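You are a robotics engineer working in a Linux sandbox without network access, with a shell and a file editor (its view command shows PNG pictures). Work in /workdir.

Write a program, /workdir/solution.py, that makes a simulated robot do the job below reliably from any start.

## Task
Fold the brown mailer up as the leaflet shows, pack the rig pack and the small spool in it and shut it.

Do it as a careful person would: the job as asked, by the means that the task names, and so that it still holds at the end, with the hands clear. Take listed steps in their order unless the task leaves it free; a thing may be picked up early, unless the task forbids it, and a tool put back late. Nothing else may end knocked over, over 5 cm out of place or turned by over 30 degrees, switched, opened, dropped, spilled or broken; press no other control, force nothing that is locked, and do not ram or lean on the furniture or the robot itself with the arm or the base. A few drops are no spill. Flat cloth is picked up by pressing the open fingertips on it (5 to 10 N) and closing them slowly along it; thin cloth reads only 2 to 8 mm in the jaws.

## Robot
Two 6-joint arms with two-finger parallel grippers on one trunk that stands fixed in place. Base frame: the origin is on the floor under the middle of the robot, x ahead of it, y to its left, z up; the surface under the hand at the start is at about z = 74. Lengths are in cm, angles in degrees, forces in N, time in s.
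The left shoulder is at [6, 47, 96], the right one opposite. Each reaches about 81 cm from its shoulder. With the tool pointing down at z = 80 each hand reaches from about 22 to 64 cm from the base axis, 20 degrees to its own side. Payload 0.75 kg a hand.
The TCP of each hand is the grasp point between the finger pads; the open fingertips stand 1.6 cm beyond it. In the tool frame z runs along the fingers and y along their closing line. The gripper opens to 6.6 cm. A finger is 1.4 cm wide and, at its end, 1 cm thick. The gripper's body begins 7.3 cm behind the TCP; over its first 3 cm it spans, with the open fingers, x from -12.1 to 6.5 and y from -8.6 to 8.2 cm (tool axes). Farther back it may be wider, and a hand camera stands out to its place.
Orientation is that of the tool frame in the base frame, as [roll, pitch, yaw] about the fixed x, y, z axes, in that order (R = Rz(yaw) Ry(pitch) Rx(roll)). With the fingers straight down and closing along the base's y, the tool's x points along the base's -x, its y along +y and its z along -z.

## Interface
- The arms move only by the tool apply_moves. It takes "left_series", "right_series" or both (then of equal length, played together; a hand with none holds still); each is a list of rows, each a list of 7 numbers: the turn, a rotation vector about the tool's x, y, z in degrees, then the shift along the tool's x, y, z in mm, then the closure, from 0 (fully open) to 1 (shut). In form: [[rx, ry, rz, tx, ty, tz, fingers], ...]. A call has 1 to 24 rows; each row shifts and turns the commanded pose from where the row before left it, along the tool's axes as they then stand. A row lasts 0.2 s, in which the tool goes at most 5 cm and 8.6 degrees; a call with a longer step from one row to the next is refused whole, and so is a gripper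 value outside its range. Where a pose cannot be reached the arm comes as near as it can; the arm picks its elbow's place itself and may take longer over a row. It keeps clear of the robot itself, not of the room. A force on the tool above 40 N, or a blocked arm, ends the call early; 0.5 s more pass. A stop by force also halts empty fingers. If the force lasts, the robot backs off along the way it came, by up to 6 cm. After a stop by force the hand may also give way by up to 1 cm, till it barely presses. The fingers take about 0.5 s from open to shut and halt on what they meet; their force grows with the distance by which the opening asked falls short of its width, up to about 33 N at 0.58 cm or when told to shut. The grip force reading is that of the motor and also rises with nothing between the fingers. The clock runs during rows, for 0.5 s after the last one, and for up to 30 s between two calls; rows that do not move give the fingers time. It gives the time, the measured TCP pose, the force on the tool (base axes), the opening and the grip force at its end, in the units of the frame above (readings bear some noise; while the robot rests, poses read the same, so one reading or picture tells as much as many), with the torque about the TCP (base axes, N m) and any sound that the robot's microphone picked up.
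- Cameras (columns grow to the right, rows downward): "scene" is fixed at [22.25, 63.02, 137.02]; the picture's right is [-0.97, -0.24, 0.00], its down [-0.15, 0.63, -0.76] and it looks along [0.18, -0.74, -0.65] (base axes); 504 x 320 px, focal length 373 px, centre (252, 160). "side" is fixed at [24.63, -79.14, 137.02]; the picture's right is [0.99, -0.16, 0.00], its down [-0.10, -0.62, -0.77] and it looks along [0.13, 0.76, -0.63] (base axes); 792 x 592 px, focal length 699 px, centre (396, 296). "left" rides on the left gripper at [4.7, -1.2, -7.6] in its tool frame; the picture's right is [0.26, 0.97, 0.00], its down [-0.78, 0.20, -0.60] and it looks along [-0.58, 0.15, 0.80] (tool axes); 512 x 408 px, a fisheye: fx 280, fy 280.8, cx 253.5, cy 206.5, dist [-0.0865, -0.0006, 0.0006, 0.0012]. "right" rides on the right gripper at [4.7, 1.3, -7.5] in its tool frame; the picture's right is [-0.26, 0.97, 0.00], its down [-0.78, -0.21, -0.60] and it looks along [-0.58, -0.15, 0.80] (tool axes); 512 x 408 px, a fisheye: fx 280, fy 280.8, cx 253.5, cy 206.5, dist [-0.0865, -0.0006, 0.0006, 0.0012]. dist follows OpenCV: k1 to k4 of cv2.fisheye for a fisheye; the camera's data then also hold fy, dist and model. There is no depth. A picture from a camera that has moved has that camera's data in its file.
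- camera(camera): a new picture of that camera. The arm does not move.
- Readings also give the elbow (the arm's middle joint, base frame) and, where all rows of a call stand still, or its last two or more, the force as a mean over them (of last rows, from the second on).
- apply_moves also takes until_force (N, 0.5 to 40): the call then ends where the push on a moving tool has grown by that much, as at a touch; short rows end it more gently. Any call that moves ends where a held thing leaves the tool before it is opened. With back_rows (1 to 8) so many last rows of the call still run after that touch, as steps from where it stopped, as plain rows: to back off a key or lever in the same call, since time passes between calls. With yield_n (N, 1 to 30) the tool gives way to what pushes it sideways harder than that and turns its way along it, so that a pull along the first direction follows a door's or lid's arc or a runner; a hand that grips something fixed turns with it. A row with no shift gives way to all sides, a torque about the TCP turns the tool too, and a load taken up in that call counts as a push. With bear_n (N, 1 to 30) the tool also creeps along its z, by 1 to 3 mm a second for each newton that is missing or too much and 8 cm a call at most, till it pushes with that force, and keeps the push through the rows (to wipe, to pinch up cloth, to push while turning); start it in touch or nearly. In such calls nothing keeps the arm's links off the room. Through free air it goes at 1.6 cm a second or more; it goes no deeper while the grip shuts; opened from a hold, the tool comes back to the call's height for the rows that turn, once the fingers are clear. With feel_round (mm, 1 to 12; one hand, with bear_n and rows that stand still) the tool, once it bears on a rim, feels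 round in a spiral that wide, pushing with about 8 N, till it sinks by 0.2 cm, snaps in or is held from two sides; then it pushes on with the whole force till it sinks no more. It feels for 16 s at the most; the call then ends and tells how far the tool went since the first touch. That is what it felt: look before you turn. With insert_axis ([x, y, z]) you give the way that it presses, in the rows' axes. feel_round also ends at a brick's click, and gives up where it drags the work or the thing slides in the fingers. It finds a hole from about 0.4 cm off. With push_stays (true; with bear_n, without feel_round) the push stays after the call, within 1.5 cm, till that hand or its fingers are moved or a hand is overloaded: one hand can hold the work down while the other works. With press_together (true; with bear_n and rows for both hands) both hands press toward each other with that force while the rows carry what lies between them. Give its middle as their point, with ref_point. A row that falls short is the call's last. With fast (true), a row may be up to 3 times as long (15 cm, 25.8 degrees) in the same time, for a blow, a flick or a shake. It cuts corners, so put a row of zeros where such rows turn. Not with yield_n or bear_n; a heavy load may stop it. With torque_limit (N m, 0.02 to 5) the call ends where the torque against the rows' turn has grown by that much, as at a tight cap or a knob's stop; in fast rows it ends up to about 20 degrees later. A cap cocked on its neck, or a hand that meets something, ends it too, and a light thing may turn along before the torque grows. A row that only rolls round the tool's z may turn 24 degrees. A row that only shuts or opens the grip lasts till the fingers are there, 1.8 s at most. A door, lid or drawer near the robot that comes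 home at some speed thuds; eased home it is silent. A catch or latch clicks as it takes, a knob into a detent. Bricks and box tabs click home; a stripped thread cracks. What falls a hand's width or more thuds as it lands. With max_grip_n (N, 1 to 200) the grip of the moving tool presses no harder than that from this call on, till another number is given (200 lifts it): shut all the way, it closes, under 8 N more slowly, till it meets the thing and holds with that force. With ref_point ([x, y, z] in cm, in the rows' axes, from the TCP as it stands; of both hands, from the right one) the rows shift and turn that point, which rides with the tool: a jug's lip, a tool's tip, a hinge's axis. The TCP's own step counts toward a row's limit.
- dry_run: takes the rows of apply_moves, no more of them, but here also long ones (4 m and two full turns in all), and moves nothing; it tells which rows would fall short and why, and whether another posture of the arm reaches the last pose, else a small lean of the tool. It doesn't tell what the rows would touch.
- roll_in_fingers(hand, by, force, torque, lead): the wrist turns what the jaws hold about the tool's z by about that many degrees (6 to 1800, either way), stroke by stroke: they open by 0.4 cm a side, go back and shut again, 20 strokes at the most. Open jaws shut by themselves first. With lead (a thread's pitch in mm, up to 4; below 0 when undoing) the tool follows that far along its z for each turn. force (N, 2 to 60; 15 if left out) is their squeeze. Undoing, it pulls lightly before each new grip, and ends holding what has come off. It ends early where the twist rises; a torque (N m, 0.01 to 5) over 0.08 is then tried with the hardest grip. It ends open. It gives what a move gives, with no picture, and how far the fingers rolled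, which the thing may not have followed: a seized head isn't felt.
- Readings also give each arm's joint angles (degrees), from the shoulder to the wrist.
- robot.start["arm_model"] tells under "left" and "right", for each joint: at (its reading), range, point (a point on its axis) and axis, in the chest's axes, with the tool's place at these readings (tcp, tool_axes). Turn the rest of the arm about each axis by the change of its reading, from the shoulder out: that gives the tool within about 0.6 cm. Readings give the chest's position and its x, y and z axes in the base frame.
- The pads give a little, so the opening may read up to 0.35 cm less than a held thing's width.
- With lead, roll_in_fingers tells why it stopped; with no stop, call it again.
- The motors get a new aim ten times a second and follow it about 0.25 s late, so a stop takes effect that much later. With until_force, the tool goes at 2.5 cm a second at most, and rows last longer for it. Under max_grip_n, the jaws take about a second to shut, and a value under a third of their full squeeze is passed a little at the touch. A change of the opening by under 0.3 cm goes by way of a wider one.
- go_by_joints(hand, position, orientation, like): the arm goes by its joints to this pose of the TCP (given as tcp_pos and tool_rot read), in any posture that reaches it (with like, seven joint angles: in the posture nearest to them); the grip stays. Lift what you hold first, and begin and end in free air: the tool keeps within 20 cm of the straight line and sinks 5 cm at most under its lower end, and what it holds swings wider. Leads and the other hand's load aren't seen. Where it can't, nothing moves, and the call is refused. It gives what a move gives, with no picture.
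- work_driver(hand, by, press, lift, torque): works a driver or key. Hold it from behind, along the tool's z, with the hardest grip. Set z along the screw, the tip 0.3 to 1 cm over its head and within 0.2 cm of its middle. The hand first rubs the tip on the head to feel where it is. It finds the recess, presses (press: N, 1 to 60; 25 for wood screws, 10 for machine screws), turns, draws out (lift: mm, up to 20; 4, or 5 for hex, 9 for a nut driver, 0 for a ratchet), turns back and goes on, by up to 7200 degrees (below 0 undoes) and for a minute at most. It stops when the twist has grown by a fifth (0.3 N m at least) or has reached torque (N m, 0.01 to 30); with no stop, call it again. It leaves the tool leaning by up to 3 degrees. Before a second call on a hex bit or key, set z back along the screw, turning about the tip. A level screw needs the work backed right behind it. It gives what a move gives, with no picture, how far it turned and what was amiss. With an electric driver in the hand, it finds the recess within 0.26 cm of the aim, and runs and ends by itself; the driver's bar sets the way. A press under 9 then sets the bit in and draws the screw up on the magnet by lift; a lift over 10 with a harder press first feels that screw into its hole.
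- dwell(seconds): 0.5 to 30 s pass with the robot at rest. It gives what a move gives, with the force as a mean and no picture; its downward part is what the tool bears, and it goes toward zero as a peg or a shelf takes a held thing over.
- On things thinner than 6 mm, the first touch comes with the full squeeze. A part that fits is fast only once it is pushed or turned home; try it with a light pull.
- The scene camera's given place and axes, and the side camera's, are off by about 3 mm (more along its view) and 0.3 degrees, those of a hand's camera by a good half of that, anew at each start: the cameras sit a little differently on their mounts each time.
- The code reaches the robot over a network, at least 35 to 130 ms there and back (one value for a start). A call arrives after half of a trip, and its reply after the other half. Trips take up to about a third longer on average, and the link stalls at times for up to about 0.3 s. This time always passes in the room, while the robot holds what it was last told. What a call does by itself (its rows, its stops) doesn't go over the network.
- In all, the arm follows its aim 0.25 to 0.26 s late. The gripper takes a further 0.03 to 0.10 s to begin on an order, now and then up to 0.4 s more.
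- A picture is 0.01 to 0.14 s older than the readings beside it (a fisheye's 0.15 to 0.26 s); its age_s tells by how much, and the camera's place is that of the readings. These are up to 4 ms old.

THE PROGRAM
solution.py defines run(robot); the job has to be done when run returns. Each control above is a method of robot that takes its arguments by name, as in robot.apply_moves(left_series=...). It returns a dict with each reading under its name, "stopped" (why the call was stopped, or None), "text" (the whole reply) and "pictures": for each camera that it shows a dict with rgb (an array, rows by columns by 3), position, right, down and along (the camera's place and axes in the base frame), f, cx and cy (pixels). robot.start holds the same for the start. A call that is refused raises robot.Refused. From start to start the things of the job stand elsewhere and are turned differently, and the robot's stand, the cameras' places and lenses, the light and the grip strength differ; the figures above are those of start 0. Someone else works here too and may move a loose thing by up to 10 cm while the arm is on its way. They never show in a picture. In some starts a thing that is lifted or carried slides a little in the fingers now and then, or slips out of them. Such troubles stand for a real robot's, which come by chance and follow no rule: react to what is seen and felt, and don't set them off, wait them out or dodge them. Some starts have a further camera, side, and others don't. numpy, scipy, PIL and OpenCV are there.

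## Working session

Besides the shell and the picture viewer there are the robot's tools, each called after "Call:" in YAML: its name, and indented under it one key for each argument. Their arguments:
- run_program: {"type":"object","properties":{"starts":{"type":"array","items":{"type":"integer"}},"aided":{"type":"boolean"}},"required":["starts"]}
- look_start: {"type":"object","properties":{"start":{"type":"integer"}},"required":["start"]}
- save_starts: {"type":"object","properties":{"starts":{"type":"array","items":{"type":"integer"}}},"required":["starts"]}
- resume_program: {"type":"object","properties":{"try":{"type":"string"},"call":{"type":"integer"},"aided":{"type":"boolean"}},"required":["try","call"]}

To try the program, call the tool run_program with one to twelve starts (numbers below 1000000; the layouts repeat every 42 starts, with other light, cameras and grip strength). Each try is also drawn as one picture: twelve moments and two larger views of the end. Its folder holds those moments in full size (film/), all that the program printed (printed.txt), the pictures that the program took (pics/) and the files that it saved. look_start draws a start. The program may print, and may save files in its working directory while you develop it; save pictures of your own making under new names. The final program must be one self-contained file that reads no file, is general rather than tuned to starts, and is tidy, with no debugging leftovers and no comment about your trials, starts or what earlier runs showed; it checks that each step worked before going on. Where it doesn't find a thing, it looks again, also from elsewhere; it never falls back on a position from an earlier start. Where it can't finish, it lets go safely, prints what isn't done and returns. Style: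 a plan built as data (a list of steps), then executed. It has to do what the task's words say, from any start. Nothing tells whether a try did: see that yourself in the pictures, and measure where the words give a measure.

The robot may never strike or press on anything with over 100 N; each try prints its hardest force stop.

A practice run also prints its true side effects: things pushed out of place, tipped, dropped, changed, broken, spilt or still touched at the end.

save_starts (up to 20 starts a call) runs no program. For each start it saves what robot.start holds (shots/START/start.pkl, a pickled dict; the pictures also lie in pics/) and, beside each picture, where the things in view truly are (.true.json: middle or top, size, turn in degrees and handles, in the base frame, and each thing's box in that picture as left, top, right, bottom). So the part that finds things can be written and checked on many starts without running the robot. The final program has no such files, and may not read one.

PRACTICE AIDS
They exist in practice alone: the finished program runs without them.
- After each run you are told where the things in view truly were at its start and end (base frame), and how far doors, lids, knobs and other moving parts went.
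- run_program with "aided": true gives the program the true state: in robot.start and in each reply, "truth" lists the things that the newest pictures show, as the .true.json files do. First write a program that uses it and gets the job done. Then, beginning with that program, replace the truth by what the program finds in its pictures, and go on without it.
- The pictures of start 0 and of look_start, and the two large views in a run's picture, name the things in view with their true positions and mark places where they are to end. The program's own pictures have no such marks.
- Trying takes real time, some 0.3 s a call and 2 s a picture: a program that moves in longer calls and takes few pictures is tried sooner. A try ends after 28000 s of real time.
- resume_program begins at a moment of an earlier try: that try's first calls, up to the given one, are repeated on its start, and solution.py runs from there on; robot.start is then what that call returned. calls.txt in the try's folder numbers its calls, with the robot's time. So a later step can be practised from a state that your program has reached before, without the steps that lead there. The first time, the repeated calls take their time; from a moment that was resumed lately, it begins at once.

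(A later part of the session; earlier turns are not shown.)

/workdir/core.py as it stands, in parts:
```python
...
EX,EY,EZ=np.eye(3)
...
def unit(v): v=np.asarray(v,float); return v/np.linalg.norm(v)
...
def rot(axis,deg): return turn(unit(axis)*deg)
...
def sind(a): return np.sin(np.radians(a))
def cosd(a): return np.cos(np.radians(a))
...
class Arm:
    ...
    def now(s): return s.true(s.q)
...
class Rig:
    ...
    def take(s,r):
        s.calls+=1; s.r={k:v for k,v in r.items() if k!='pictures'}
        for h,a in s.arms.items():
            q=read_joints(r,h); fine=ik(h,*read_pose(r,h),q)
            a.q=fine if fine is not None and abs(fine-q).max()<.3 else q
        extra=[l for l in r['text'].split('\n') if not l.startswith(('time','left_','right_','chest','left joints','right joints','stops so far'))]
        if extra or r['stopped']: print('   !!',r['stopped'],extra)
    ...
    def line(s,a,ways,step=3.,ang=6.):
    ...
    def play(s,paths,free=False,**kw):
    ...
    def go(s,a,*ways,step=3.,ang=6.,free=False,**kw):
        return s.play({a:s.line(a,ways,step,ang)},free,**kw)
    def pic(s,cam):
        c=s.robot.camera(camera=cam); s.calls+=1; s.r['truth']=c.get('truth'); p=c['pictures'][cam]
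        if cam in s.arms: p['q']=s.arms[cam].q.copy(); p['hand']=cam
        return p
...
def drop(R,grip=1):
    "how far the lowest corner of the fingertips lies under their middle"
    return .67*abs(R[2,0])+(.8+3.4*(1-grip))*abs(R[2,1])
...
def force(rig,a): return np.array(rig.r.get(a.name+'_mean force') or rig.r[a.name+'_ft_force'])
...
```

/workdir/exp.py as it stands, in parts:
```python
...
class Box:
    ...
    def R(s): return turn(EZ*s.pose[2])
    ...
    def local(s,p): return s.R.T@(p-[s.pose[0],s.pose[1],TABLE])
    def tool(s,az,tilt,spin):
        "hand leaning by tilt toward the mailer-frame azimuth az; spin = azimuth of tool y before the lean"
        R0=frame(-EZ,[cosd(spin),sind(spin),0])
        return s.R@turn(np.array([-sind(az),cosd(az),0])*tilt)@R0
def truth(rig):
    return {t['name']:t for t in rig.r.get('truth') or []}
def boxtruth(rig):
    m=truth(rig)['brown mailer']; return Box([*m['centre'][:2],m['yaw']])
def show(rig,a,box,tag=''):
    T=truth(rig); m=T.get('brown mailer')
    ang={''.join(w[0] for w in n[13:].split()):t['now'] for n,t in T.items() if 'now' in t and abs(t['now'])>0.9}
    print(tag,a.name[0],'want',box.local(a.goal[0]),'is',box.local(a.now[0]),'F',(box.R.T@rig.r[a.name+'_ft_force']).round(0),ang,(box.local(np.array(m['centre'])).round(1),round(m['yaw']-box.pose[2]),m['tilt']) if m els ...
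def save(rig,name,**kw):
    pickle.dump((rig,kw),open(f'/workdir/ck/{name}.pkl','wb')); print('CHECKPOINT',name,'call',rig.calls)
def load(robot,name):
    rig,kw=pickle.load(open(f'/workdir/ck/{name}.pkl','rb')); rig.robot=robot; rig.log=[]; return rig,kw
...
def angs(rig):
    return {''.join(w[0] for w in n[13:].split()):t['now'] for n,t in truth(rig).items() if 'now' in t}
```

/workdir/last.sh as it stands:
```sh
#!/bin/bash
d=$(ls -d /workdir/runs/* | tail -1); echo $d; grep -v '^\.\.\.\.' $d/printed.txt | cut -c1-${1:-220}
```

Call:
resume_program:
  try: "007_start0"
  call: 26
  aided: true

```text
start 0: the program ran to its end; ended at 89 s after 31 calls; force stops 0; side effects: post box is still touched; picture: runs/014_start0/film.png
truly, at the start (base frame, cm): brown mailer middle [35.6, 3.3, 74.1], turned -72.0 degrees; rig pack middle [41.0, -31.7, 75.7], turned -92.0 degrees; brown mailer inside top [36.0, 3.5, 74.3], turned -72.0 degrees; small spool middle [31.7, -31.4, 75.7], turned -92.0 degrees; brown mailer back wall middle [43.3, 5.8, 74.1], turned to -0.0 degrees (shut 90.0, open 0.0); brown mailer front wall middle [28.0, 0.9, 74.1], turned to 0.0 degrees (shut 90.0, open 0.0); brown mailer left outer wall middle [32.1, 14.5, 74.1], turned to -0.0 degrees (shut 90.0, open 0.0); blue beaded hook middle [41.2, -47.6, 75.6], turned -96.0 degrees; brown mailer left back ear middle [39.9, 16.0, 74.1], turned to 0.0 degrees (shut 90.0, open 0.0); brown mailer left front ear middle [24.8, 11.2, 74.1], turned to -0.0 degrees (shut 90.0, open 0.0); red beaded hook middle [50.9, -46.2, 75.6], turned -76.0 degrees; brown mailer left wall top middle [31.1, 17.6, 74.1], turned to -0.0 degrees (shut 90.0, open 0.0); yellow beaded hook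 middle [32.7, -45.8, 75.6], turned -82.0 degrees; brown mailer right outer wall middle [39.2, -7.9, 74.1], turned to -0.0 degrees (shut 90.0, open 0.0); order board middle [36.5, -31.6, 74.4], turned -92.0 degrees; brown mailer right back ear middle [46.4, -4.5, 74.1], turned to 0.0 degrees (shut 90.0, open 0.0)
truly, at the end (base frame, cm): brown mailer middle [38.5, 9.2, 74.1], turned -84.0 degrees; rig pack middle [41.0, -31.7, 75.7], turned -92.0 degrees; brown mailer inside top [38.9, 9.2, 74.3], turned -84.0 degrees; small spool middle [31.7, -31.4, 75.7], turned -92.0 degrees; brown mailer right outer wall middle [39.8, -2.5, 74.2], turned to 0.1 degrees (shut 90.0, open 0.0); brown mailer front wall middle [30.5, 8.3, 74.2], turned to 1.2 degrees (shut 90.0, open 0.0); brown mailer right back ear middle [47.5, -0.6, 74.2], turned to 0.2 degrees (shut 90.0, open 0.0); brown mailer left front ear middle [29.4, 19.0, 74.2], turned to 0.0 degrees (shut 90.0, open 0.0); brown mailer right wall top middle [40.1, -5.7, 74.2], turned to 0.0 degrees (shut 90.0, open 0.0); brown mailer back wall middle [46.5, 10.1, 74.1], turned to 0.0 degrees (shut 90.0, open 0.0); brown mailer right front ear middle [31.8, -2.4, 74.2], turned to 0.0 degrees (shut 90.0, open 0.0); brown mailer left outer wall middle [37.2, 20.9, 74.2], turned to 0.2 degrees (shut 90.0, open 0.0); brown mailer right inner wall middle [40.5, -8.8, 74.2], turned to 0.0 degrees (shut 90.0, open 0.0); brown mailer left wall top middle [36.8, 24.1, 74.2], turned to 0.0 degrees (shut 90.0, open 0.0); brown mailer right lid wing middle [55.4, 1.2, 74.2], turned to 0.1 degrees (shut 90.0, open 0.0); brown mailer lid middle [54.3, 10.9, 74.2], turned to -0.0 degrees (shut 90.0, open 0.0)
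truly, parts that move: brown mailer back wall turns from 90 (shut) to 0 (open) degrees: -0 at the start, -0 to 0.1 on the way, 0 at the end; brown mailer front wall turns from 90 (shut) to 0 (open) degrees: 0 at the start, 0 to 1.3 on the way, 1.2 at the end; brown mailer left outer wall turns from 90 (shut) to 0 (open) degrees: -0 at the start, -0 to 0.2 on the way, 0.2 at the end; brown mailer left back ear turns from 90 (shut) to 0 (open) degrees: 0 at the start, 0 to 0.1 on the way, 0.1 at the end; brown mailer left front ear turns from 90 (shut) to 0 (open) degrees: -0 at the start, -0 to -0 on the way, 0 at the end; brown mailer left wall top turns from 90 (shut) to 0 (open) degrees: -0 at the start, -0 to -0 on the way, 0 at the end; brown mailer right outer wall turns from 90 (shut) to 0 (open) degrees: -0 at the start, -0 to 0.2 on the way, 0.1 at the end; brown mailer right back ear turns from 90 (shut) to 0 (open) degrees: 0 at the start, 0 to 0.2 on the way, 0.2 at the end
 l want [-2.  0.  1.] is [-2.2  -0.19  0.49] F [2. 2. 2.] {} (array([0. , 0. , 0.1]), 0, 0)
 l want [-2.   0.   0.3] is [-2.02  0.17  0.37] F [-9. -3. 16.] {} (array([0. , 0. , 0.1]), 0, 0)
 l want [-2.   0.   0.3] is [-1.54 -0.73  0.37] F [ 6. -1.  8.] {} (array([ 1. , -0.8,  0.1]), 2, 0)
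 l want [-2.   0.   0.3] is [-1.66 -0.44  0.38] F [ 6. -1.  6.] {} (array([ 2.1, -1. ,  0.1]), 5, 0)
 l want [-2.   0.   0.3] is [-1.6  -0.69  0.39] F [6. 0. 6.] {} (array([ 3. , -1.3,  0.1]), 6, 0)
 l want [-2.   0.   0.3] is [-1.57 -0.38  0.37] F [5. 1. 8.] {} (array([ 4. , -1.2,  0.1]), 9, 0)
[ 37.8   9.2 -81. ]
CHECKPOINT s1 call 36
 r want [6.5  2.   0.76] is [6.44 1.78 0.69] F [-1. -3. 18.] {} (array([0. , 0. , 0.1]), 0, 0)
pre [ -4.17 -11.69   0.42] [0. 1. 1.] 0.2 0.0 [0.  0.  0.1] 0
CHECKPOINT s1c call 40
in [ -4.04 -10.64   0.03] [ -7. -10.   8.] 0.1 0.0 [0.16 0.38 0.1 ] 0
up [ -4.04 -10.2    2.69] [-0. -0. -2.] 1.3 0.0 [0.11 0.69 0.1 ] 0
push [-3.98 -8.3   3.25] [-2. -2.  1.] 1.3 0.0 [0.11 0.69 0.1 ] 0
back [ -4.06 -10.99   2.49] [ 3.  2. -1.] 1.3 0.0 [0.11 0.69 0.1 ] 0
push [-3.84 -5.27  3.21] [-2. -2.  1.] 1.3 0.0 [0.11 0.69 0.1 ] 0
back [ -4.2  -11.12   2.49] [ 3.  2. -2.] 1.3 0.0 [0.11 0.69 0.1 ] 0
push [-4.   -4.62  3.24] [-3. -2.  1.] 1.3 0.0 [0.11 0.69 0.1 ] 0
back [-4.16 -9.16  2.54] [ 3.  1. -1.] 1.3 0.0 [0.11 0.69 0.1 ] 0
push [-4.09 -3.52  3.23] [-3. -1.  1.] 1.3 0.0 [0.11 0.69 0.1 ] 0
back [-4.19 -9.04  2.52] [ 3.  2. -1.] 1.3 0.0 [0.11 0.69 0.1 ] 0
push [-4.25 -2.13  2.94] [-2. -1.  1.] 1.3 0.0 [0.11 0.69 0.1 ] 0
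back [-4.17 -9.2   2.46] [ 2.  1. -2.] 1.3 0.0 [0.11 0.69 0.1 ] 0
push [-3.99 -1.57  2.15] [-3. -1.  0.] 1.3 0.0 [0.11 0.69 0.1 ] 0
back [-4.07 -9.14  2.67] [ 2.  1. -1.] 1.3 0.0 [0.11 0.69 0.1 ] 0
dwell [-4.13 -9.3   2.76] [ 1.  2. -1.] 1.2 0.0 [0.11 0.69 0.1 ] 0
```

```bash
cd /workdir && ./last.sh | head -16
```

```text
/workdir/runs/014_start0
 l want [-2.  0.  1.] is [-2.2  -0.19  0.49] F [2. 2. 2.] {} (array([0. , 0. , 0.1]), 0, 0)
 l want [-2.   0.   0.3] is [-2.02  0.17  0.37] F [-9. -3. 16.] {} (array([0. , 0. , 0.1]), 0, 0)
 l want [-2.   0.   0.3] is [-1.54 -0.73  0.37] F [ 6. -1.  8.] {} (array([ 1. , -0.8,  0.1]), 2, 0)
 l want [-2.   0.   0.3] is [-1.66 -0.44  0.38] F [ 6. -1.  6.] {} (array([ 2.1, -1. ,  0.1]), 5, 0)
 l want [-2.   0.   0.3] is [-1.6  -0.69  0.39] F [6. 0. 6.] {} (array([ 3. , -1.3,  0.1]), 6, 0)
 l want [-2.   0.   0.3] is [-1.57 -0.38  0.37] F [5. 1. 8.] {} (array([ 4. , -1.2,  0.1]), 9, 0)
[ 37.8   9.2 -81. ]
CHECKPOINT s1 call 36
 r want [6.5  2.   0.76] is [6.44 1.78 0.69] F [-1. -3. 18.] {} (array([0. , 0. , 0.1]), 0, 0)
pre [ -4.17 -11.69   0.42] [0. 1. 1.] 0.2 0.0 [0.  0.  0.1] 0
CHECKPOINT s1c call 40
in [ -4.04 -10.64   0.03] [ -7. -10.   8.] 0.1 0.0 [0.16 0.38 0.1 ] 0
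up [ -4.04 -10.2    2.69] [-0. -0. -2.] 1.3 0.0 [0.11 0.69 0.1 ] 0
push [-3.98 -8.3   3.25] [-2. -2.  1.] 1.3 0.0 [0.11 0.69 0.1 ] 0
back [ -4.06 -10.99   2.49] [ 3.  2. -1.] 1.3 0.0 [0.11 0.69 0.1 ] 0
```

```bash
cd /workdir
cat > solution.py <<'EOF'
import sys; sys.path.insert(0,'/workdir')
from exp import *
def run(robot):
    rig,kw=load(robot,'s1'); box=kw['box']; L,R=rig.L,rig.R
    Rt=box.tool(0,38,180); H=np.array([5.8,3.8,.3+drop(Rt,1)])
    rig.go(R,(box.at(*H)+4*EZ,Rt,1),(box.at(*H)+.7*EZ,),free=True)
    rig.go(R,dict(p=box.at(*H),push=[0,0,-18],rows=2)); show(rig,R,box)
    Rt=box.R@rot(EX,3)@box.R.T@box.tool(180,25,270); side=Rt[:,1]*np.sign(Rt[:,1]@box.R[:,1])
    low=.67*sind(25)+.04; X=2.2
    at=lambda y,z:box.at(X,y,z+low)+3.3*side
    def rep(tag):
        A=angs(rig); m=truth(rig)['brown mailer']; print(tag,box.local(L.now[0]-3.3*side)-[0,0,low],(box.R.T@rig.r['left_ft_force']).round(1),A.get('fw'),A.get('lfe'),box.local(np.array(m['centre']))[:2],m['yaw'],m['tilt'])
    rig.go(L,(at(-11.5,4),Rt),(at(-11.5,.5),),free=True); rep('pre'); rig.pic('left')
    F=box.R@unit([H[0]-X,H[1]+11,0])*9
    rig.go(L,dict(p=at(-11.4,0),push=[0,0,-2]),dict(p=at(-10.95,0),push=F,rows=2)); rep('in')
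    rig.go(L,*[dict(p=at(-5.15-5.8*cosd(a),5.8*sind(a)),push=F*(a<20)) for a in (5,10,15,20,25,30)]); rep('up')
    for a in (60,90,105,120,135,150):
        z=min(3.3,4.5*sind(a)); y=-5.3-(5.8*cosd(a) if a<90 else z/np.tan(np.radians(a)))
        rig.go(L,(at(y,z),)); rep('push')
        if a==120: rig.pic('left'); rig.pic('side')
        rig.go(L,(at(-11 if a<100 else -9,2.8),)); rep('back')
    rig.take(robot.dwell(seconds=10)); rep('dwell')
EOF
```

```text
(no output)
```

Call:
resume_program:
  try: "014_start0"
  call: 36
  aided: true

```text
start 0: the program ran to its end; ended at 88 s after 21 calls; force stops 0; side effects: post box is still touched; picture: runs/015_start0/film.png
truly, at the start (base frame, cm): brown mailer middle [35.6, 3.3, 74.1], turned -72.0 degrees; rig pack middle [41.0, -31.7, 75.7], turned -92.0 degrees; brown mailer inside top [36.0, 3.5, 74.3], turned -72.0 degrees; small spool middle [31.7, -31.4, 75.7], turned -92.0 degrees; brown mailer back wall middle [43.3, 5.8, 74.1], turned to -0.0 degrees (shut 90.0, open 0.0); brown mailer front wall middle [28.0, 0.9, 74.1], turned to 0.0 degrees (shut 90.0, open 0.0); brown mailer left outer wall middle [32.1, 14.5, 74.1], turned to -0.0 degrees (shut 90.0, open 0.0); blue beaded hook middle [41.2, -47.6, 75.6], turned -96.0 degrees; brown mailer left back ear middle [39.9, 16.0, 74.1], turned to 0.0 degrees (shut 90.0, open 0.0); brown mailer left front ear middle [24.8, 11.2, 74.1], turned to -0.0 degrees (shut 90.0, open 0.0); red beaded hook middle [50.9, -46.2, 75.6], turned -76.0 degrees; brown mailer left wall top middle [31.1, 17.6, 74.1], turned to -0.0 degrees (shut 90.0, open 0.0); yellow beaded hook middle [32.7, -45.8, 75.6], turned -82.0 degrees; brown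 mailer right outer wall middle [39.2, -7.9, 74.1], turned to -0.0 degrees (shut 90.0, open 0.0); order board middle [36.5, -31.6, 74.4], turned -92.0 degrees; brown mailer right back ear middle [46.4, -4.5, 74.1], turned to 0.0 degrees (shut 90.0, open 0.0)
truly, at the end (base frame, cm): brown mailer middle [38.2, 9.5, 74.1], turned -82.0 degrees; rig pack middle [41.0, -31.7, 75.7], turned -92.0 degrees; brown mailer inside top [38.6, 9.6, 74.3], turned -82.0 degrees; small spool middle [31.7, -31.4, 75.7], turned -92.0 degrees; brown mailer front wall middle [30.3, 8.4, 74.2], turned to -0.0 degrees (shut 90.0, open 0.0); brown mailer right back ear middle [47.6, 0.0, 74.2], turned to 0.3 degrees (shut 90.0, open 0.0); brown mailer right outer wall middle [39.9, -2.1, 74.2], turned to 0.1 degrees (shut 90.0, open 0.0); brown mailer back wall middle [46.2, 10.7, 74.2], turned to 0.2 degrees (shut 90.0, open 0.0); brown mailer right wall top middle [40.3, -5.3, 74.2], turned to 0.0 degrees (shut 90.0, open 0.0); brown mailer right front ear middle [31.9, -2.2, 74.2], turned to 0.2 degrees (shut 90.0, open 0.0); brown mailer right inner wall middle [40.8, -8.4, 74.2], turned to 0.0 degrees (shut 90.0, open 0.0); brown mailer right lid wing middle [55.4, 2.1, 74.2], turned to 0.1 degrees (shut 90.0, open 0.0); brown mailer left front ear middle [28.9, 19.1, 74.2], turned to 0.0 degrees (shut 90.0, open 0.0); brown mailer lid middle [54.0, 11.8, 74.2], turned to -0.1 degrees (shut 90.0, open 0.0); brown mailer left outer wall middle [36.6, 21.2, 74.2], turned to 0.2 degrees (shut 90.0, open 0.0); brown mailer left back ear middle [44.5, 21.3, 74.2], turned to 0.2 degrees (shut 90.0, open 0.0)
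truly, parts that move: brown mailer back wall turns from 90 (shut) to 0 (open) degrees: -0 at the start, -0 to 0.2 on the way, 0.2 at the end; brown mailer front wall turns from 90 (shut) to 0 (open) degrees: 0 at the start, 0 to 0.2 on the way, -0 at the end; brown mailer left outer wall turns from 90 (shut) to 0 (open) degrees: -0 at the start, -0 to 0.2 on the way, 0.2 at the end; brown mailer left back ear turns from 90 (shut) to 0 (open) degrees: 0 at the start, 0 to 0.2 on the way, 0.2 at the end; brown mailer left front ear turns from 90 (shut) to 0 (open) degrees: -0 at the start, -0 to -0 on the way, 0 at the end; brown mailer left wall top turns from 90 (shut) to 0 (open) degrees: -0 at the start, -0 to -0 on the way, 0 at the end; brown mailer right outer wall turns from 90 (shut) to 0 (open) degrees: -0 at the start, -0 to 0.1 on the way, 0.1 at the end; brown mailer right back ear turns from 90 (shut) to 0 (open) degrees: 0 at the start, 0 to 0.3 on the way, 0.3 at the end
 r want [5.8  3.8  0.79] is [5.74 3.75 0.71] F [ 1.  1. 20.] {} (array([-0.3,  0.2,  0.1]), 0, 0)
pre [  1.62 -11.92   0.04] [-1.8 -0.5  1.8] 0.2 0.0 [-0.27  0.24] -81.0 0
in [  2.25 -10.7    0.07] [-5.4 -9.9  4.1] 0.0 0.0 [-0.25  0.34] -81.0 0
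up [  2.08 -10.15   2.7 ] [-0.5 -1.1 -1.7] -0.0 0.0 [-0.23  0.44] -82.0 0
push [ 2.18 -8.23  3.21] [-3.2 -2.2  0.7] -0.0 0.0 [-0.23  0.44] -82.0 0
back [  2.09 -11.02   2.35] [ 3.1  2.7 -1.2] -0.0 0.0 [-0.23  0.44] -82.0 0
push [ 2.29 -5.35  3.17] [-2.3 -2.1  1. ] -0.0 0.0 [-0.23  0.44] -82.0 0
back [  2.02 -11.15   2.41] [ 3.4  2.1 -1.8] -0.0 0.0 [-0.23  0.44] -82.0 0
push [ 2.02 -4.56  3.04] [-3.4 -1.7  0.1] -0.0 0.0 [-0.23  0.44] -82.0 0
back [ 1.99 -9.19  2.46] [ 2.9  1.7 -1.7] -0.0 0.0 [-0.23  0.44] -82.0 0
push [ 2.02 -3.53  3.14] [-3.6 -2.1  0.6] -0.0 0.0 [-0.23  0.44] -82.0 0
back [ 2.08 -9.22  2.42] [ 2.8  2.6 -2. ] -0.0 0.0 [-0.23  0.44] -82.0 0
push [ 1.95 -2.14  2.86] [-2.9 -2.5  1.1] -0.0 0.0 [-0.23  0.44] -82.0 0
back [ 2.03 -9.17  2.33] [ 2.4  1.5 -1.4] -0.0 0.0 [-0.23  0.44] -82.0 0
push [ 2.13 -1.51  2.1 ] [-2.8 -1.2  0.6] -0.0 0.0 [-0.23  0.44] -82.0 0
back [ 2.16 -9.21  2.57] [ 3.   1.  -1.6] -0.0 0.0 [-0.23  0.44] -82.0 0
dwell [ 2.1  -9.3   2.69] [ 1.9  0.5 -1.3] -0.0 0.0 [-0.23  0.44] -82.0 0
```

```bash
cd /workdir && cat > solution.py <<'EOF'
import sys; sys.path.insert(0,'/workdir')
from exp import *
def run(robot):
    rig,kw=load(robot,'s1'); box=kw['box']; L,R=rig.L,rig.R
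    Rt=box.tool(0,38,180); H=np.array([5.8,3.8,.3+drop(Rt,1)])
    rig.go(R,(box.at(*H)+4*EZ,Rt,1),(box.at(*H)+.7*EZ,),free=True)
    rig.go(R,dict(p=box.at(*H),push=[0,0,-28],rows=2)); show(rig,R,box); box=boxtruth(rig)
    t=15
    Rt=box.R@rot(EX,5)@box.R.T@box.tool(180,t,270); side=Rt[:,1]*np.sign(Rt[:,1]@box.R[:,1])
    low=.67*sind(t)+.07; X=2.2
    at=lambda y,z:box.at(X,y,z+low)+3.3*side
    def rep(tag):
        A=angs(rig); m=truth(rig)['brown mailer']; print(tag,box.local(L.now[0]-3.3*side)-[0,0,low],(box.R.T@rig.r['left_ft_force']).round(1),A.get('fw'),A.get('lfe'),box.local(np.array(m['centre']))[:2],m['yaw'],m['tilt'])
    rig.go(L,(at(-11.5,4),Rt),(at(-11.5,.9),),free=True); rep('pre'); rig.pic('left')
    F=box.R@unit([H[0]-X,H[1]+11,0])*18
    rig.go(L,dict(p=at(-11.4,0),push=[0,0,-2]),dict(p=at(-10.95,0),push=F,rows=2)); rep('in')
    for a in (1,2,3,4,6,8,10):
        rig.go(L,dict(p=at(-5.15-5.8*cosd(a),5.8*sind(a)),push=F)); rep('up')
    rig.go(L,*[dict(p=at(-5.15-5.8*cosd(a),5.8*sind(a)),push=F*(a<20)) for a in (15,20,25,30)]); rep('up')
    if angs(rig)['fw']<10: return
    for a in (60,90,105,120,135,150):
        z=min(3.3,4.5*sind(a)); y=-5.3-(5.8*cosd(a) if a<90 else z/np.tan(np.radians(a)))
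        rig.go(L,(at(y,z),)); rep('push')
        if a==120: rig.pic('left'); rig.pic('side')
        rig.go(L,(at(-11 if a<100 else -9,2.8),)); rep('back')
    rig.take(robot.dwell(seconds=10)); rep('dwell')
EOF
```

```text
(no output)
```

Call:
resume_program:
  try: "014_start0"
  call: 36
  aided: true

```text
start 0: the program ran to its end; ended at 70 s after 13 calls; force stops 1, the hardest at 40 N; side effects: none; picture: runs/016_start0/film.png
truly, at the start (base frame, cm): brown mailer middle [35.6, 3.3, 74.1], turned -72.0 degrees; rig pack middle [41.0, -31.7, 75.7], turned -92.0 degrees; brown mailer inside top [36.0, 3.5, 74.3], turned -72.0 degrees; small spool middle [31.7, -31.4, 75.7], turned -92.0 degrees; brown mailer back wall middle [43.3, 5.8, 74.1], turned to -0.0 degrees (shut 90.0, open 0.0); brown mailer front wall middle [28.0, 0.9, 74.1], turned to 0.0 degrees (shut 90.0, open 0.0); brown mailer left outer wall middle [32.1, 14.5, 74.1], turned to -0.0 degrees (shut 90.0, open 0.0); blue beaded hook middle [41.2, -47.6, 75.6], turned -96.0 degrees; brown mailer left back ear middle [39.9, 16.0, 74.1], turned to 0.0 degrees (shut 90.0, open 0.0); brown mailer left front ear middle [24.8, 11.2, 74.1], turned to -0.0 degrees (shut 90.0, open 0.0); red beaded hook middle [50.9, -46.2, 75.6], turned -76.0 degrees; brown mailer left wall top middle [31.1, 17.6, 74.1], turned to -0.0 degrees (shut 90.0, open 0.0); yellow beaded hook middle [32.7, -45.8, 75.6], turned -82.0 degrees; brown mailer right outer wall middle [39.2, -7.9, 74.1], turned to -0.0 degrees (shut 90.0, open 0.0); order board middle [36.5, -31.6, 74.4], turned -92.0 degrees; brown mailer right back ear middle [46.4, -4.5, 74.1], turned to 0.0 degrees (shut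 90.0, open 0.0)
truly, at the end (base frame, cm): brown mailer middle [39.3, 9.3, 74.1], turned -81.0 degrees; rig pack middle [41.0, -31.7, 75.7], turned -92.0 degrees; brown mailer inside top [39.7, 9.4, 74.3], turned -81.0 degrees; small spool middle [31.7, -31.4, 75.7], turned -92.0 degrees; brown mailer front wall middle [31.3, 8.1, 74.2], turned to 0.0 degrees (shut 90.0, open 0.0); brown mailer right outer wall middle [41.1, -2.3, 74.2], turned to 0.0 degrees (shut 90.0, open 0.0); brown mailer right back ear middle [48.7, -0.1, 74.2], turned to 0.4 degrees (shut 90.0, open 0.0); brown mailer back wall middle [47.2, 10.5, 74.2], turned to 0.2 degrees (shut 90.0, open 0.0); brown mailer right wall top middle [41.6, -5.5, 74.2], turned to -0.0 degrees (shut 90.0, open 0.0); brown mailer right front ear middle [33.1, -2.5, 74.2], turned to 0.3 degrees (shut 90.0, open 0.0); brown mailer right inner wall middle [42.0, -8.6, 74.2], turned to -0.0 degrees (shut 90.0, open 0.0); brown mailer left front ear middle [29.8, 18.7, 74.2], turned to 0.0 degrees (shut 90.0, open 0.0); brown mailer right lid wing middle [56.6, 2.1, 74.2], turned to 0.1 degrees (shut 90.0, open 0.0); brown mailer lid middle [55.0, 11.8, 74.2], turned to -0.2 degrees (shut 90.0, open 0.0); brown mailer left outer wall middle [37.5, 20.9, 74.2], turned to 0.5 degrees (shut 90.0, open 0.0); brown mailer left back ear middle [45.4, 21.1, 74.2], turned to 0.4 degrees (shut 90.0, open 0.0)
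truly, parts that move: brown mailer back wall turns from 90 (shut) to 0 (open) degrees: -0 at the start, -0 to 0.2 on the way, 0.2 at the end; brown mailer front wall turns from 90 (shut) to 0 (open) degrees: 0 at the start, 0 to 0.2 on the way, 0 at the end; brown mailer left outer wall turns from 90 (shut) to 0 (open) degrees: -0 at the start, -0 to 0.8 on the way, 0.5 at the end; brown mailer left back ear turns from 90 (shut) to 0 (open) degrees: 0 at the start, 0 to 0.4 on the way, 0.4 at the end; brown mailer left front ear turns from 90 (shut) to 0 (open) degrees: -0 at the start, -0 to -0 on the way, 0 at the end; brown mailer left wall top turns from 90 (shut) to 0 (open) degrees: -0 at the start, -0 to -0 on the way, 0 at the end; brown mailer right outer wall turns from 90 (shut) to 0 (open) degrees: -0 at the start, -0 to 0.2 on the way, 0 at the end; brown mailer right back ear turns from 90 (shut) to 0 (open) degrees: 0 at the start, 0 to 0.4 on the way, 0.4 at the end
 r want [5.8  3.8  0.79] is [5.74 3.7  0.69] F [-3.  3. 23.] {} (array([-0.3,  0.2,  0.1]), 0, 0)
pre [  1.81 -11.92   0.54] [-0.9 -0.1  1.6] 0.2 0.0 [0. 0.] -81.0 0
   !! stopped in row 3 (right hand): the force on the tool passed its limit at 40 N (the readings are from after the stop); the commanded pose is now the measured one ['stopped in row 3 (right hand): the force on the tool passed its limit at 40 N (the readings are from after the stop); the commanded pose is now the measured one']
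in [  2.19 -10.43   0.1 ] [-0.3  1.7  4.9] 0.1 0.0 [0.31 0.66] -82.0 0
up [ 2.64 -8.79  1.42] [ 1.8  1.  -2.1] 0.0 0.0 [0.4  1.25] -81.0 0
up [ 2.63 -8.82  1.44] [-1.6  0.2  1.1] 0.0 0.0 [0.4  1.25] -81.0 0
up [ 2.58 -8.83  1.42] [-1.9 -0.9  0.4] 0.0 0.0 [0.4  1.25] -81.0 0
up [ 2.56 -8.85  1.41] [-0.8 -0.5  0.2] 0.0 0.0 [0.4  1.25] -81.0 0
up [ 2.47 -8.88  1.4 ] [-0.4 -0.5 -0.1] 0.0 0.0 [0.4  1.25] -81.0 0
up [ 2.35 -8.96  1.33] [-0.8 -0.3 -1.5] 0.0 0.0 [0.4  1.25] -81.0 0
up [ 2.52 -8.78  2.35] [ 2.9  0.9 -2. ] 0.0 0.0 [0.4  1.25] -81.0 0
up [  2.56 -10.37   3.63] [-0.4 -0.4 -2.8] 0.0 0.0 [0.4  1.25] -81.0 0
```

```bash
cd /workdir
cat > solution.py <<'EOF'
import sys; sys.path.insert(0,'/workdir')
from exp import *
def run(robot):
    rig,kw=load(robot,'s1'); box=kw['box']; L,R=rig.L,rig.R
    Rt=box.tool(0,38,180); H=np.array([5.8,0,.3+drop(Rt,1)])
    rig.go(R,(box.at(*H)+4*EZ,Rt,1),(box.at(*H)+.7*EZ,),free=True)
    rig.go(R,dict(p=box.at(*H),push=[0,0,-18],rows=2)); show(rig,R,box)
    rig.go(L,(box.at(-17,2,8),box.tool(0,0,180))); rig.pic('left'); save(rig,'s1h',box=box)
    for tx,ty in((25,4),(0,4),(-15,4),(12,4),(0,0),(0,10)):
        box=boxtruth(rig)
        Rt=box.R@rot(EY,-ty)@box.R.T@box.tool(270,tx,180); side=Rt[:,1]*np.sign(Rt[:,1]@box.R[:,0])
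        low=.67*abs(sind(tx))+.85*sind(ty); at=lambda x,z:box.at(x,2.2,z+low)+3.3*side
        def rep():
            A=angs(rig); a,b,c=A.get('low',0),A.get('lwt',0),A.get('liw',0); e=box.local(L.now[0]-3.3*side)-[0,0,low]; F=box.R.T@rig.r['left_ft_force']
            return '[%.2f %.2f|%.2f F%.0f %.0f]'%(e[0],e[2],5.8*sind(a)+.7*sind(a+b)+5.65*sind(a+b+c),-F[0],F[2])
        rig.go(L,(at(-21.6,4),Rt,0),(at(-21.6,.9),)); o=[]
        F=box.R@[8,0,0]
        rig.go(L,dict(p=at(-21.4,0),push=[0,0,-1]),dict(p=at(-20.95,0),push=F,rows=2)); o.append(rep())
        for z in(.15,.3,.5,.8,1.2):
            rig.go(L,dict(p=at(-20.95,z),push=F)); o.append(rep())
        print(tx,ty,*o)
        rig.go(L,dict(p=at(-22,1.5),push=[0,0,0]),(at(-22,4),),(at(-20,4),),(at(-20,1),),dict(p=at(-20,.3),push=[0,0,-3]),dict(p=at(-20,3),push=[0,0,0]))
EOF
```

```text
(no output)
```

Call:
resume_program:
  try: "014_start0"
  call: 36
  aided: true

```text
start 0: the program ran to its end; ended at 116 s after 52 calls; force stops 0; side effects: post box is still touched; picture: runs/017_start0/film.png
truly, at the start (base frame, cm): brown mailer middle [35.6, 3.3, 74.1], turned -72.0 degrees; rig pack middle [41.0, -31.7, 75.7], turned -92.0 degrees; brown mailer inside top [36.0, 3.5, 74.3], turned -72.0 degrees; small spool middle [31.7, -31.4, 75.7], turned -92.0 degrees; brown mailer back wall middle [43.3, 5.8, 74.1], turned to -0.0 degrees (shut 90.0, open 0.0); brown mailer front wall middle [28.0, 0.9, 74.1], turned to 0.0 degrees (shut 90.0, open 0.0); brown mailer left outer wall middle [32.1, 14.5, 74.1], turned to -0.0 degrees (shut 90.0, open 0.0); blue beaded hook middle [41.2, -47.6, 75.6], turned -96.0 degrees; brown mailer left back ear middle [39.9, 16.0, 74.1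], turned to 0.0 degrees (shut 90.0, open 0.0); brown mailer left front ear middle [24.8, 11.2, 74.1], turned to -0.0 degrees (shut 90.0, open 0.0); red beaded hook middle [50.9, -46.2, 75.6], turned -76.0 degrees; brown mailer left wall top middle [31.1, 17.6, 74.1], turned to -0.0 degrees (shut 90.0, open 0.0); yellow beaded hook middle [32.7, -45.8, 75.6], turned -82.0 degrees; brown mailer right outer wall middle [39.2, -7.9, 74.1], turned to -0.0 degrees (shut 90.0, open 0.0); order board middle [36.5, -31.6, 74.4], turned -92.0 degrees; brown mailer right back ear middle [46.4, -4.5, 74.1], turned to 0.0 degrees (shut 90.0, open 0.0)
truly, at the end (base frame, cm): brown mailer middle [38.1, 9.3, 74.1], turned -81.0 degrees; rig pack middle [41.0, -31.7, 75.7], turned -92.0 degrees; brown mailer inside top [38.5, 9.4, 74.3], turned -81.0 degrees; small spool middle [31.7, -31.4, 75.7], turned -92.0 degrees; brown mailer right outer wall middle [40.0, -2.3, 74.2], turned to 0.1 degrees (shut 90.0, open 0.0); brown mailer left inner wall middle [35.2, 27.2, 74.3], turned to 1.0 degrees (shut 90.0, open 0.0); brown mailer left wall top middle [35.7, 24.1, 74.2], turned to 0.9 degrees (shut 90.0, open 0.0); brown mailer left outer wall middle [36.2, 20.9, 74.2], turned to 0.2 degrees (shut 90.0, open 0.0); brown mailer right wall top middle [40.5, -5.5, 74.2], turned to 0.0 degrees (shut 90.0, open 0.0); brown mailer right front ear middle [32.0, -2.5, 74.2], turned to 0.1 degrees (shut 90.0, open 0.0); brown mailer right back ear middle [47.6, 0.0, 74.2], turned to 0.2 degrees (shut 90.0, open 0.0); brown mailer left back ear middle [44.2, 21.2, 74.2], turned to 0.3 degrees (shut 90.0, open 0.0); brown mailer front wall middle [30.2, 8.0, 74.2], turned to 0.2 degrees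 (shut 90.0, open 0.0); brown mailer back wall middle [46.1, 10.6, 74.2], turned to 0.0 degrees (shut 90.0, open 0.0); brown mailer right inner wall middle [41.0, -8.6, 74.2], turned to 0.0 degrees (shut 90.0, open 0.0); brown mailer left front ear middle [28.6, 18.7, 74.2], turned to 0.0 degrees (shut 90.0, open 0.0)
truly, parts that move: brown mailer back wall turns from 90 (shut) to 0 (open) degrees: -0 at the start, -0 to -0 on the way, 0 at the end; brown mailer front wall turns from 90 (shut) to 0 (open) degrees: 0 at the start, 0 to 0.2 on the way, 0.2 at the end; brown mailer left outer wall turns from 90 (shut) to 0 (open) degrees: -0 at the start, -0.1 to 2.4 on the way, 0.2 at the end; brown mailer left back ear turns from 90 (shut) to 0 (open) degrees: 0 at the start, 0 to 0.3 on the way, 0.3 at the end; brown mailer left front ear turns from 90 (shut) to 0 (open) degrees: -0 at the start, -0 to -0 on the way, 0 at the end; brown mailer left wall top turns from 90 (shut) to 0 (open) degrees: -0 at the start, -0 to 4.6 on the way, 0.9 at the end; brown mailer right outer wall turns from 90 (shut) to 0 (open) degrees: -0 at the start, -0 to 0.1 on the way, 0.1 at the end; brown mailer right back ear turns from 90 (shut) to 0 (open) degrees: 0 at the start, 0 to 0.3 on the way, 0.2 at the end
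 r want [5.8  0.   0.79] is [ 5.81 -0.13  0.72] F [ 4. -2. 20.] {} (array([-0.3,  0.2,  0.1]), 0, 0)
CHECKPOINT s1h call 40
25 4 [-20.90 0.02|0.00 F15 7] [-20.88 0.02|0.00 F8 0] [-20.89 0.05|0.04 F5 -2] [-20.90 0.21|0.20 F7 -2] [-20.88 0.49|0.48 F9 -1] [-20.83 0.96|0.95 F6 -2]
0 4 [-21.04 0.03|0.28 F13 5] [-21.00 0.05|0.30 F13 -2] [-21.02 0.08|0.35 F6 -2] [-21.00 0.28|0.57 F9 -2] [-21.01 0.62|0.90 F9 -2] [-20.96 0.97|1.27 F7 -2]
-15 4 [-21.07 -0.03|0.18 F14 5] [-21.08 -0.04|0.18 F10 -2] [-21.07 0.07|0.26 F9 -2] [-21.05 0.24|0.43 F7 -2] [-21.05 0.52|0.72 F10 -1] [-20.99 0.85|1.08 F7 -1]
12 4 [-20.98 0.01|0.24 F14 6] [-20.97 0.03|0.24 F13 -1] [-20.96 0.08|0.30 F7 -1] [-20.96 0.28|0.52 F8 -3] [-20.93 0.53|0.78 F9 -2] [-20.89 1.05|1.28 F7 -1]
0 0 [-21.04 0.33|0.14 F18 14] [-21.01 0.28|0.10 F16 19] [-21.01 0.28|0.09 F13 14] [-20.99 0.37|0.18 F12 -2] [-20.96 0.43|0.26 F8 -2] [-20.22 1.18|0.23 F-1 -1]
0 10 [-21.08 0.03|0.21 F14 10] [-21.07 0.05|0.21 F12 4] [-21.10 0.03|0.23 F7 -3] [-21.09 0.13|0.32 F13 -2] [-21.06 0.48|0.67 F6 -2] [-21.05 0.92|1.13 F6 -2]
```

```bash
cd /workdir
cat > solution.py <<'EOF'
import sys; sys.path.insert(0,'/workdir')
from exp import *
def run(robot):
    rig,kw=load(robot,'s1h'); box=kw['box']; L,R=rig.L,rig.R
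    rig.pic('side')
    for tx,ty,X,N in((25,6,2.5,8),(25,6,2.5,12)):
        box=boxtruth(rig)
        Rt=box.R@rot(EX,ty)@box.R.T@box.tool(180,tx,270); side=Rt[:,1]*np.sign(Rt[:,1]@box.R[:,1])
        low=.67*abs(sind(tx))+.85*sind(ty); at=lambda y,z:box.at(X,y,z+low)+3.3*side
        def rep():
            A=angs(rig); a=A.get('fw',0); e=box.local(L.now[0]-3.3*side)-[0,0,low]; F=box.R.T@rig.r['left_ft_force']; m=truth(rig)['brown mailer']
            print(e,'%.2f'%(5.8*sind(a)),F.round(0),box.local(np.array(m['centre'])),m['yaw'],A.get('lfe'),A.get('rfe'))
        rig.go(L,(at(-11.6,4),Rt,0),(at(-11.6,.9),))
        F=box.R@unit([5.8-X,11,0])*N
        rig.go(L,dict(p=at(-11.4,0),push=[0,0,-1]),dict(p=at(-10.95,0),push=F,rows=2)); rep()
        for z in(.15,.3,.5,.7,.9,1.2):
            rig.go(L,dict(p=at(-10.95,z),push=F)); rep()
        rig.go(L,dict(p=at(-11.6,1.5),push=[0,0,0]),(at(-11.6,4),)); rep()
EOF
```

```text
(no output)
```

Call:
resume_program:
  try: "017_start0"
  call: 40
  aided: true

```text
start 0: the program ran to its end; ended at 81 s after 19 calls; force stops 0; side effects: post box is still touched; picture: runs/018_start0/film.png
truly, at the start (base frame, cm): brown mailer middle [35.6, 3.3, 74.1], turned -72.0 degrees; rig pack middle [41.0, -31.7, 75.7], turned -92.0 degrees; brown mailer inside top [36.0, 3.5, 74.3], turned -72.0 degrees; small spool middle [31.7, -31.4, 75.7], turned -92.0 degrees; brown mailer back wall middle [43.3, 5.8, 74.1], turned to -0.0 degrees (shut 90.0, open 0.0); brown mailer front wall middle [28.0, 0.9, 74.1], turned to 0.0 degrees (shut 90.0, open 0.0); brown mailer left outer wall middle [32.1, 14.5, 74.1], turned to -0.0 degrees (shut 90.0, open 0.0); blue beaded hook middle [41.2, -47.6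, 75.6], turned -96.0 degrees; brown mailer left back ear middle [39.9, 16.0, 74.1], turned to 0.0 degrees (shut 90.0, open 0.0); brown mailer left front ear middle [24.8, 11.2, 74.1], turned to -0.0 degrees (shut 90.0, open 0.0); red beaded hook middle [50.9, -46.2, 75.6], turned -76.0 degrees; brown mailer left wall top middle [31.1, 17.6, 74.1], turned to -0.0 degrees (shut 90.0, open 0.0); yellow beaded hook middle [32.7, -45.8, 75.6], turned -82.0 degrees; brown mailer right outer wall middle [39.2, -7.9, 74.1], turned to -0.0 degrees (shut 90.0, open 0.0); order board middle [36.5, -31.6, 74.4], turned -92.0 degrees; brown mailer right back ear middle [46.4, -4.5, 74.1], turned to 0.0 degrees (shut 90.0, open 0.0)
truly, at the end (base frame, cm): brown mailer middle [38.9, 9.4, 74.1], turned -84.0 degrees; rig pack middle [41.0, -31.7, 75.7], turned -92.0 degrees; brown mailer inside top [39.3, 9.4, 74.3], turned -84.0 degrees; small spool middle [31.7, -31.4, 75.7], turned -92.0 degrees; brown mailer right outer wall middle [40.2, -2.3, 74.2], turned to 0.1 degrees (shut 90.0, open 0.0); brown mailer front wall middle [30.9, 8.5, 74.2], turned to 0.1 degrees (shut 90.0, open 0.0); brown mailer right wall top middle [40.5, -5.5, 74.2], turned to 0.0 degrees (shut 90.0, open 0.0); brown mailer right front ear middle [32.2, -2.2, 74.2], turned to 0.2 degrees (shut 90.0, open 0.0); brown mailer right back ear middle [47.9, -0.4, 74.2], turned to 0.3 degrees (shut 90.0, open 0.0); brown mailer back wall middle [46.9, 10.3, 74.1], turned to 0.0 degrees (shut 90.0, open 0.0); brown mailer right inner wall middle [40.9, -8.6, 74.2], turned to 0.0 degrees (shut 90.0, open 0.0); brown mailer left front ear middle [29.8, 19.2, 74.2], turned to 0.0 degrees (shut 90.0, open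 0.0); brown mailer right lid wing middle [55.8, 1.4, 74.2], turned to 0.1 degrees (shut 90.0, open 0.0); brown mailer left outer wall middle [37.6, 21.1, 74.2], turned to 0.1 degrees (shut 90.0, open 0.0); brown mailer lid middle [54.7, 11.2, 74.2], turned to -0.0 degrees (shut 90.0, open 0.0); brown mailer left back ear middle [45.5, 20.9, 74.2], turned to 0.3 degrees (shut 90.0, open 0.0)
truly, parts that move: brown mailer back wall turns from 90 (shut) to 0 (open) degrees: -0 at the start, -0 to -0 on the way, 0 at the end; brown mailer front wall turns from 90 (shut) to 0 (open) degrees: 0 at the start, 0 to 7.7 on the way, 0.1 at the end; brown mailer left outer wall turns from 90 (shut) to 0 (open) degrees: -0 at the start, -0 to 0.2 on the way, 0.1 at the end; brown mailer left back ear turns from 90 (shut) to 0 (open) degrees: 0 at the start, 0 to 0.3 on the way, 0.3 at the end; brown mailer left front ear turns from 90 (shut) to 0 (open) degrees: -0 at the start, -0 to -0 on the way, 0 at the end; brown mailer left wall top turns from 90 (shut) to 0 (open) degrees: -0 at the start, -0 to -0 on the way, 0 at the end; brown mailer right outer wall turns from 90 (shut) to 0 (open) degrees: -0 at the start, -0 to 0.2 on the way, 0.1 at the end; brown mailer right back ear turns from 90 (shut) to 0 (open) degrees: 0 at the start, 0 to 0.3 on the way, 0.3 at the end
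[  2.65 -11.     0.02] 0.01 [ -8. -13.   7.] [0.  0.  0.1] -81.0 0.0 0.2
[  2.64 -10.99   0.02] 0.01 [ -1. -10.   1.] [0.  0.  0.1] -81.0 0.0 0.2
[  2.59 -10.94   0.06] 0.02 [ 2. -8. -2.] [0.02 0.1  0.1 ] -81.0 0.0 0.2
[  2.56 -10.91   0.11] 0.08 [ 2. -7. -3.] [0.03 0.2  0.1 ] -82.0 0.0 0.2
[  2.49 -10.85   0.29] 0.23 [ 3. -6. -4.] [0.03 0.2  0.1 ] -82.0 0.0 0.2
[  2.48 -10.83   0.45] 0.42 [ 4. -6. -4.] [0.03 0.2  0.1 ] -82.0 0.0 0.2
[  2.44 -10.77   0.82] 0.78 [ 3. -5. -4.] [0.05 0.3  0.1 ] -82.0 0.0 0.2
[  2.52 -11.7    3.8 ] 0.01 [-1.  0. -2.] [0.05 0.3  0.1 ] -82.0 0.0 0.2
[  2.6  -10.85   0.04] 0.01 [ -8. -15.   3.] [0.13 0.18 0.1 ] -82.0 0.0 0.2
[  2.57 -10.69   0.06] 0.01 [  1. -11.  -1.] [0.15 0.38 0.1 ] -83.0 0.0 0.2
[  2.55 -10.62   0.12] 0.05 [ 2. -7. -3.] [0.17 0.48 0.1 ] -83.0 0.0 0.2
[  2.54 -10.61   0.14] 0.08 [-0. -6. -3.] [0.17 0.48 0.1 ] -83.0 0.0 0.2
[  2.5  -10.62   0.38] 0.33 [ 2. -6. -3.] [0.17 0.48 0.1 ] -83.0 0.0 0.2
[  2.45 -10.56   0.58] 0.52 [ 2. -6. -3.] [0.17 0.48 0.1 ] -84.0 0.0 0.2
[  2.42 -10.51   0.84] 0.75 [ 2. -6. -4.] [0.18 0.58 0.1 ] -84.0 0.0 0.2
[  2.51 -11.61   3.75] 0.01 [-1.  0. -2.] [0.18 0.58 0.1 ] -84.0 0.0 0.2
```

```bash
cd /workdir
cat >> core.py <<'EOF'
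def both(rig,ways,**kw):
    return rig.play({a:rig.line(a,w) for a,w in ways.items()},**kw)
EOF
cat > solution.py <<'EOF'
import sys; sys.path.insert(0,'/workdir')
from exp import *
def run(robot):
    rig,kw=load(robot,'s1'); box=kw['box']; L,R=rig.L,rig.R
    Rt=box.tool(0,38,180); H=np.array([5.8,3.5,.3+drop(Rt,1)])
    rig.go(R,(box.at(*H)+4*EZ,Rt,1),(box.at(*H)+.7*EZ,),free=True)
    rig.go(R,dict(p=box.at(*H),push=[0,0,-16],rows=2)); show(rig,R,box); rig.pic('side'); box=boxtruth(rig)
    tx,ty,X,N=25,6,2.5,10
    Rt=box.R@rot(EX,ty)@box.R.T@box.tool(180,tx,270); side=Rt[:,1]*np.sign(Rt[:,1]@box.R[:,1])
    low=.67*abs(sind(tx))+.85*sind(ty); at=lambda y,z:box.at(X,y,z+low)+3.3*side
    def rep(tag):
        A=angs(rig); m=truth(rig)['brown mailer']; print(tag,box.local(L.now[0]-3.3*side)-[0,0,low],(box.R.T@rig.r['left_ft_force']).round(1),A.get('fw'),A.get('lfe'),box.local(np.array(m['centre']))[:2],m['yaw'],m['tilt'])
    rig.go(L,(at(-11.6,4),Rt),(at(-11.6,.9),)); rep('pre')
    F=box.R@unit([H[0]-X,H[1]+11,0])*N
    rig.go(L,dict(p=at(-11.4,0),push=[0,0,-1]))
    both(rig,{L:[dict(p=at(-10.95,0),push=F,rows=2)],R:[dict(push=-16*EZ-.6*F,rows=2)]}); rep('in')
    rig.go(L,*[dict(p=at(-5.15-5.8*cosd(a),5.8*sind(a)),push=F) for a in (1,2,3,4,5,6,7,8,10,12,14,17,20)]); rep('up')
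    both(rig,{L:[dict(p=at(-5.15-5.8*cosd(35),5.8*sind(28)),push=0*F,rows=4)],R:[dict(push=-16*EZ-.2*F,rows=4)]}); rep('up')
    if angs(rig)['fw']<10: return
    for a in (60,90,105,120,135,150):
        z=min(3.3,4.5*sind(a)); y=-5.3-(5.8*cosd(a) if a<90 else z/np.tan(np.radians(a)))
        rig.go(L,(at(y,z),)); rep('push')
        if a==120: rig.pic('left'); rig.pic('side')
        rig.go(L,(at(-11 if a<100 else -9,2.8),)); rep('back')
    rig.take(robot.dwell(seconds=10)); rep('dwell')
EOF
```

```text
(no output)
```

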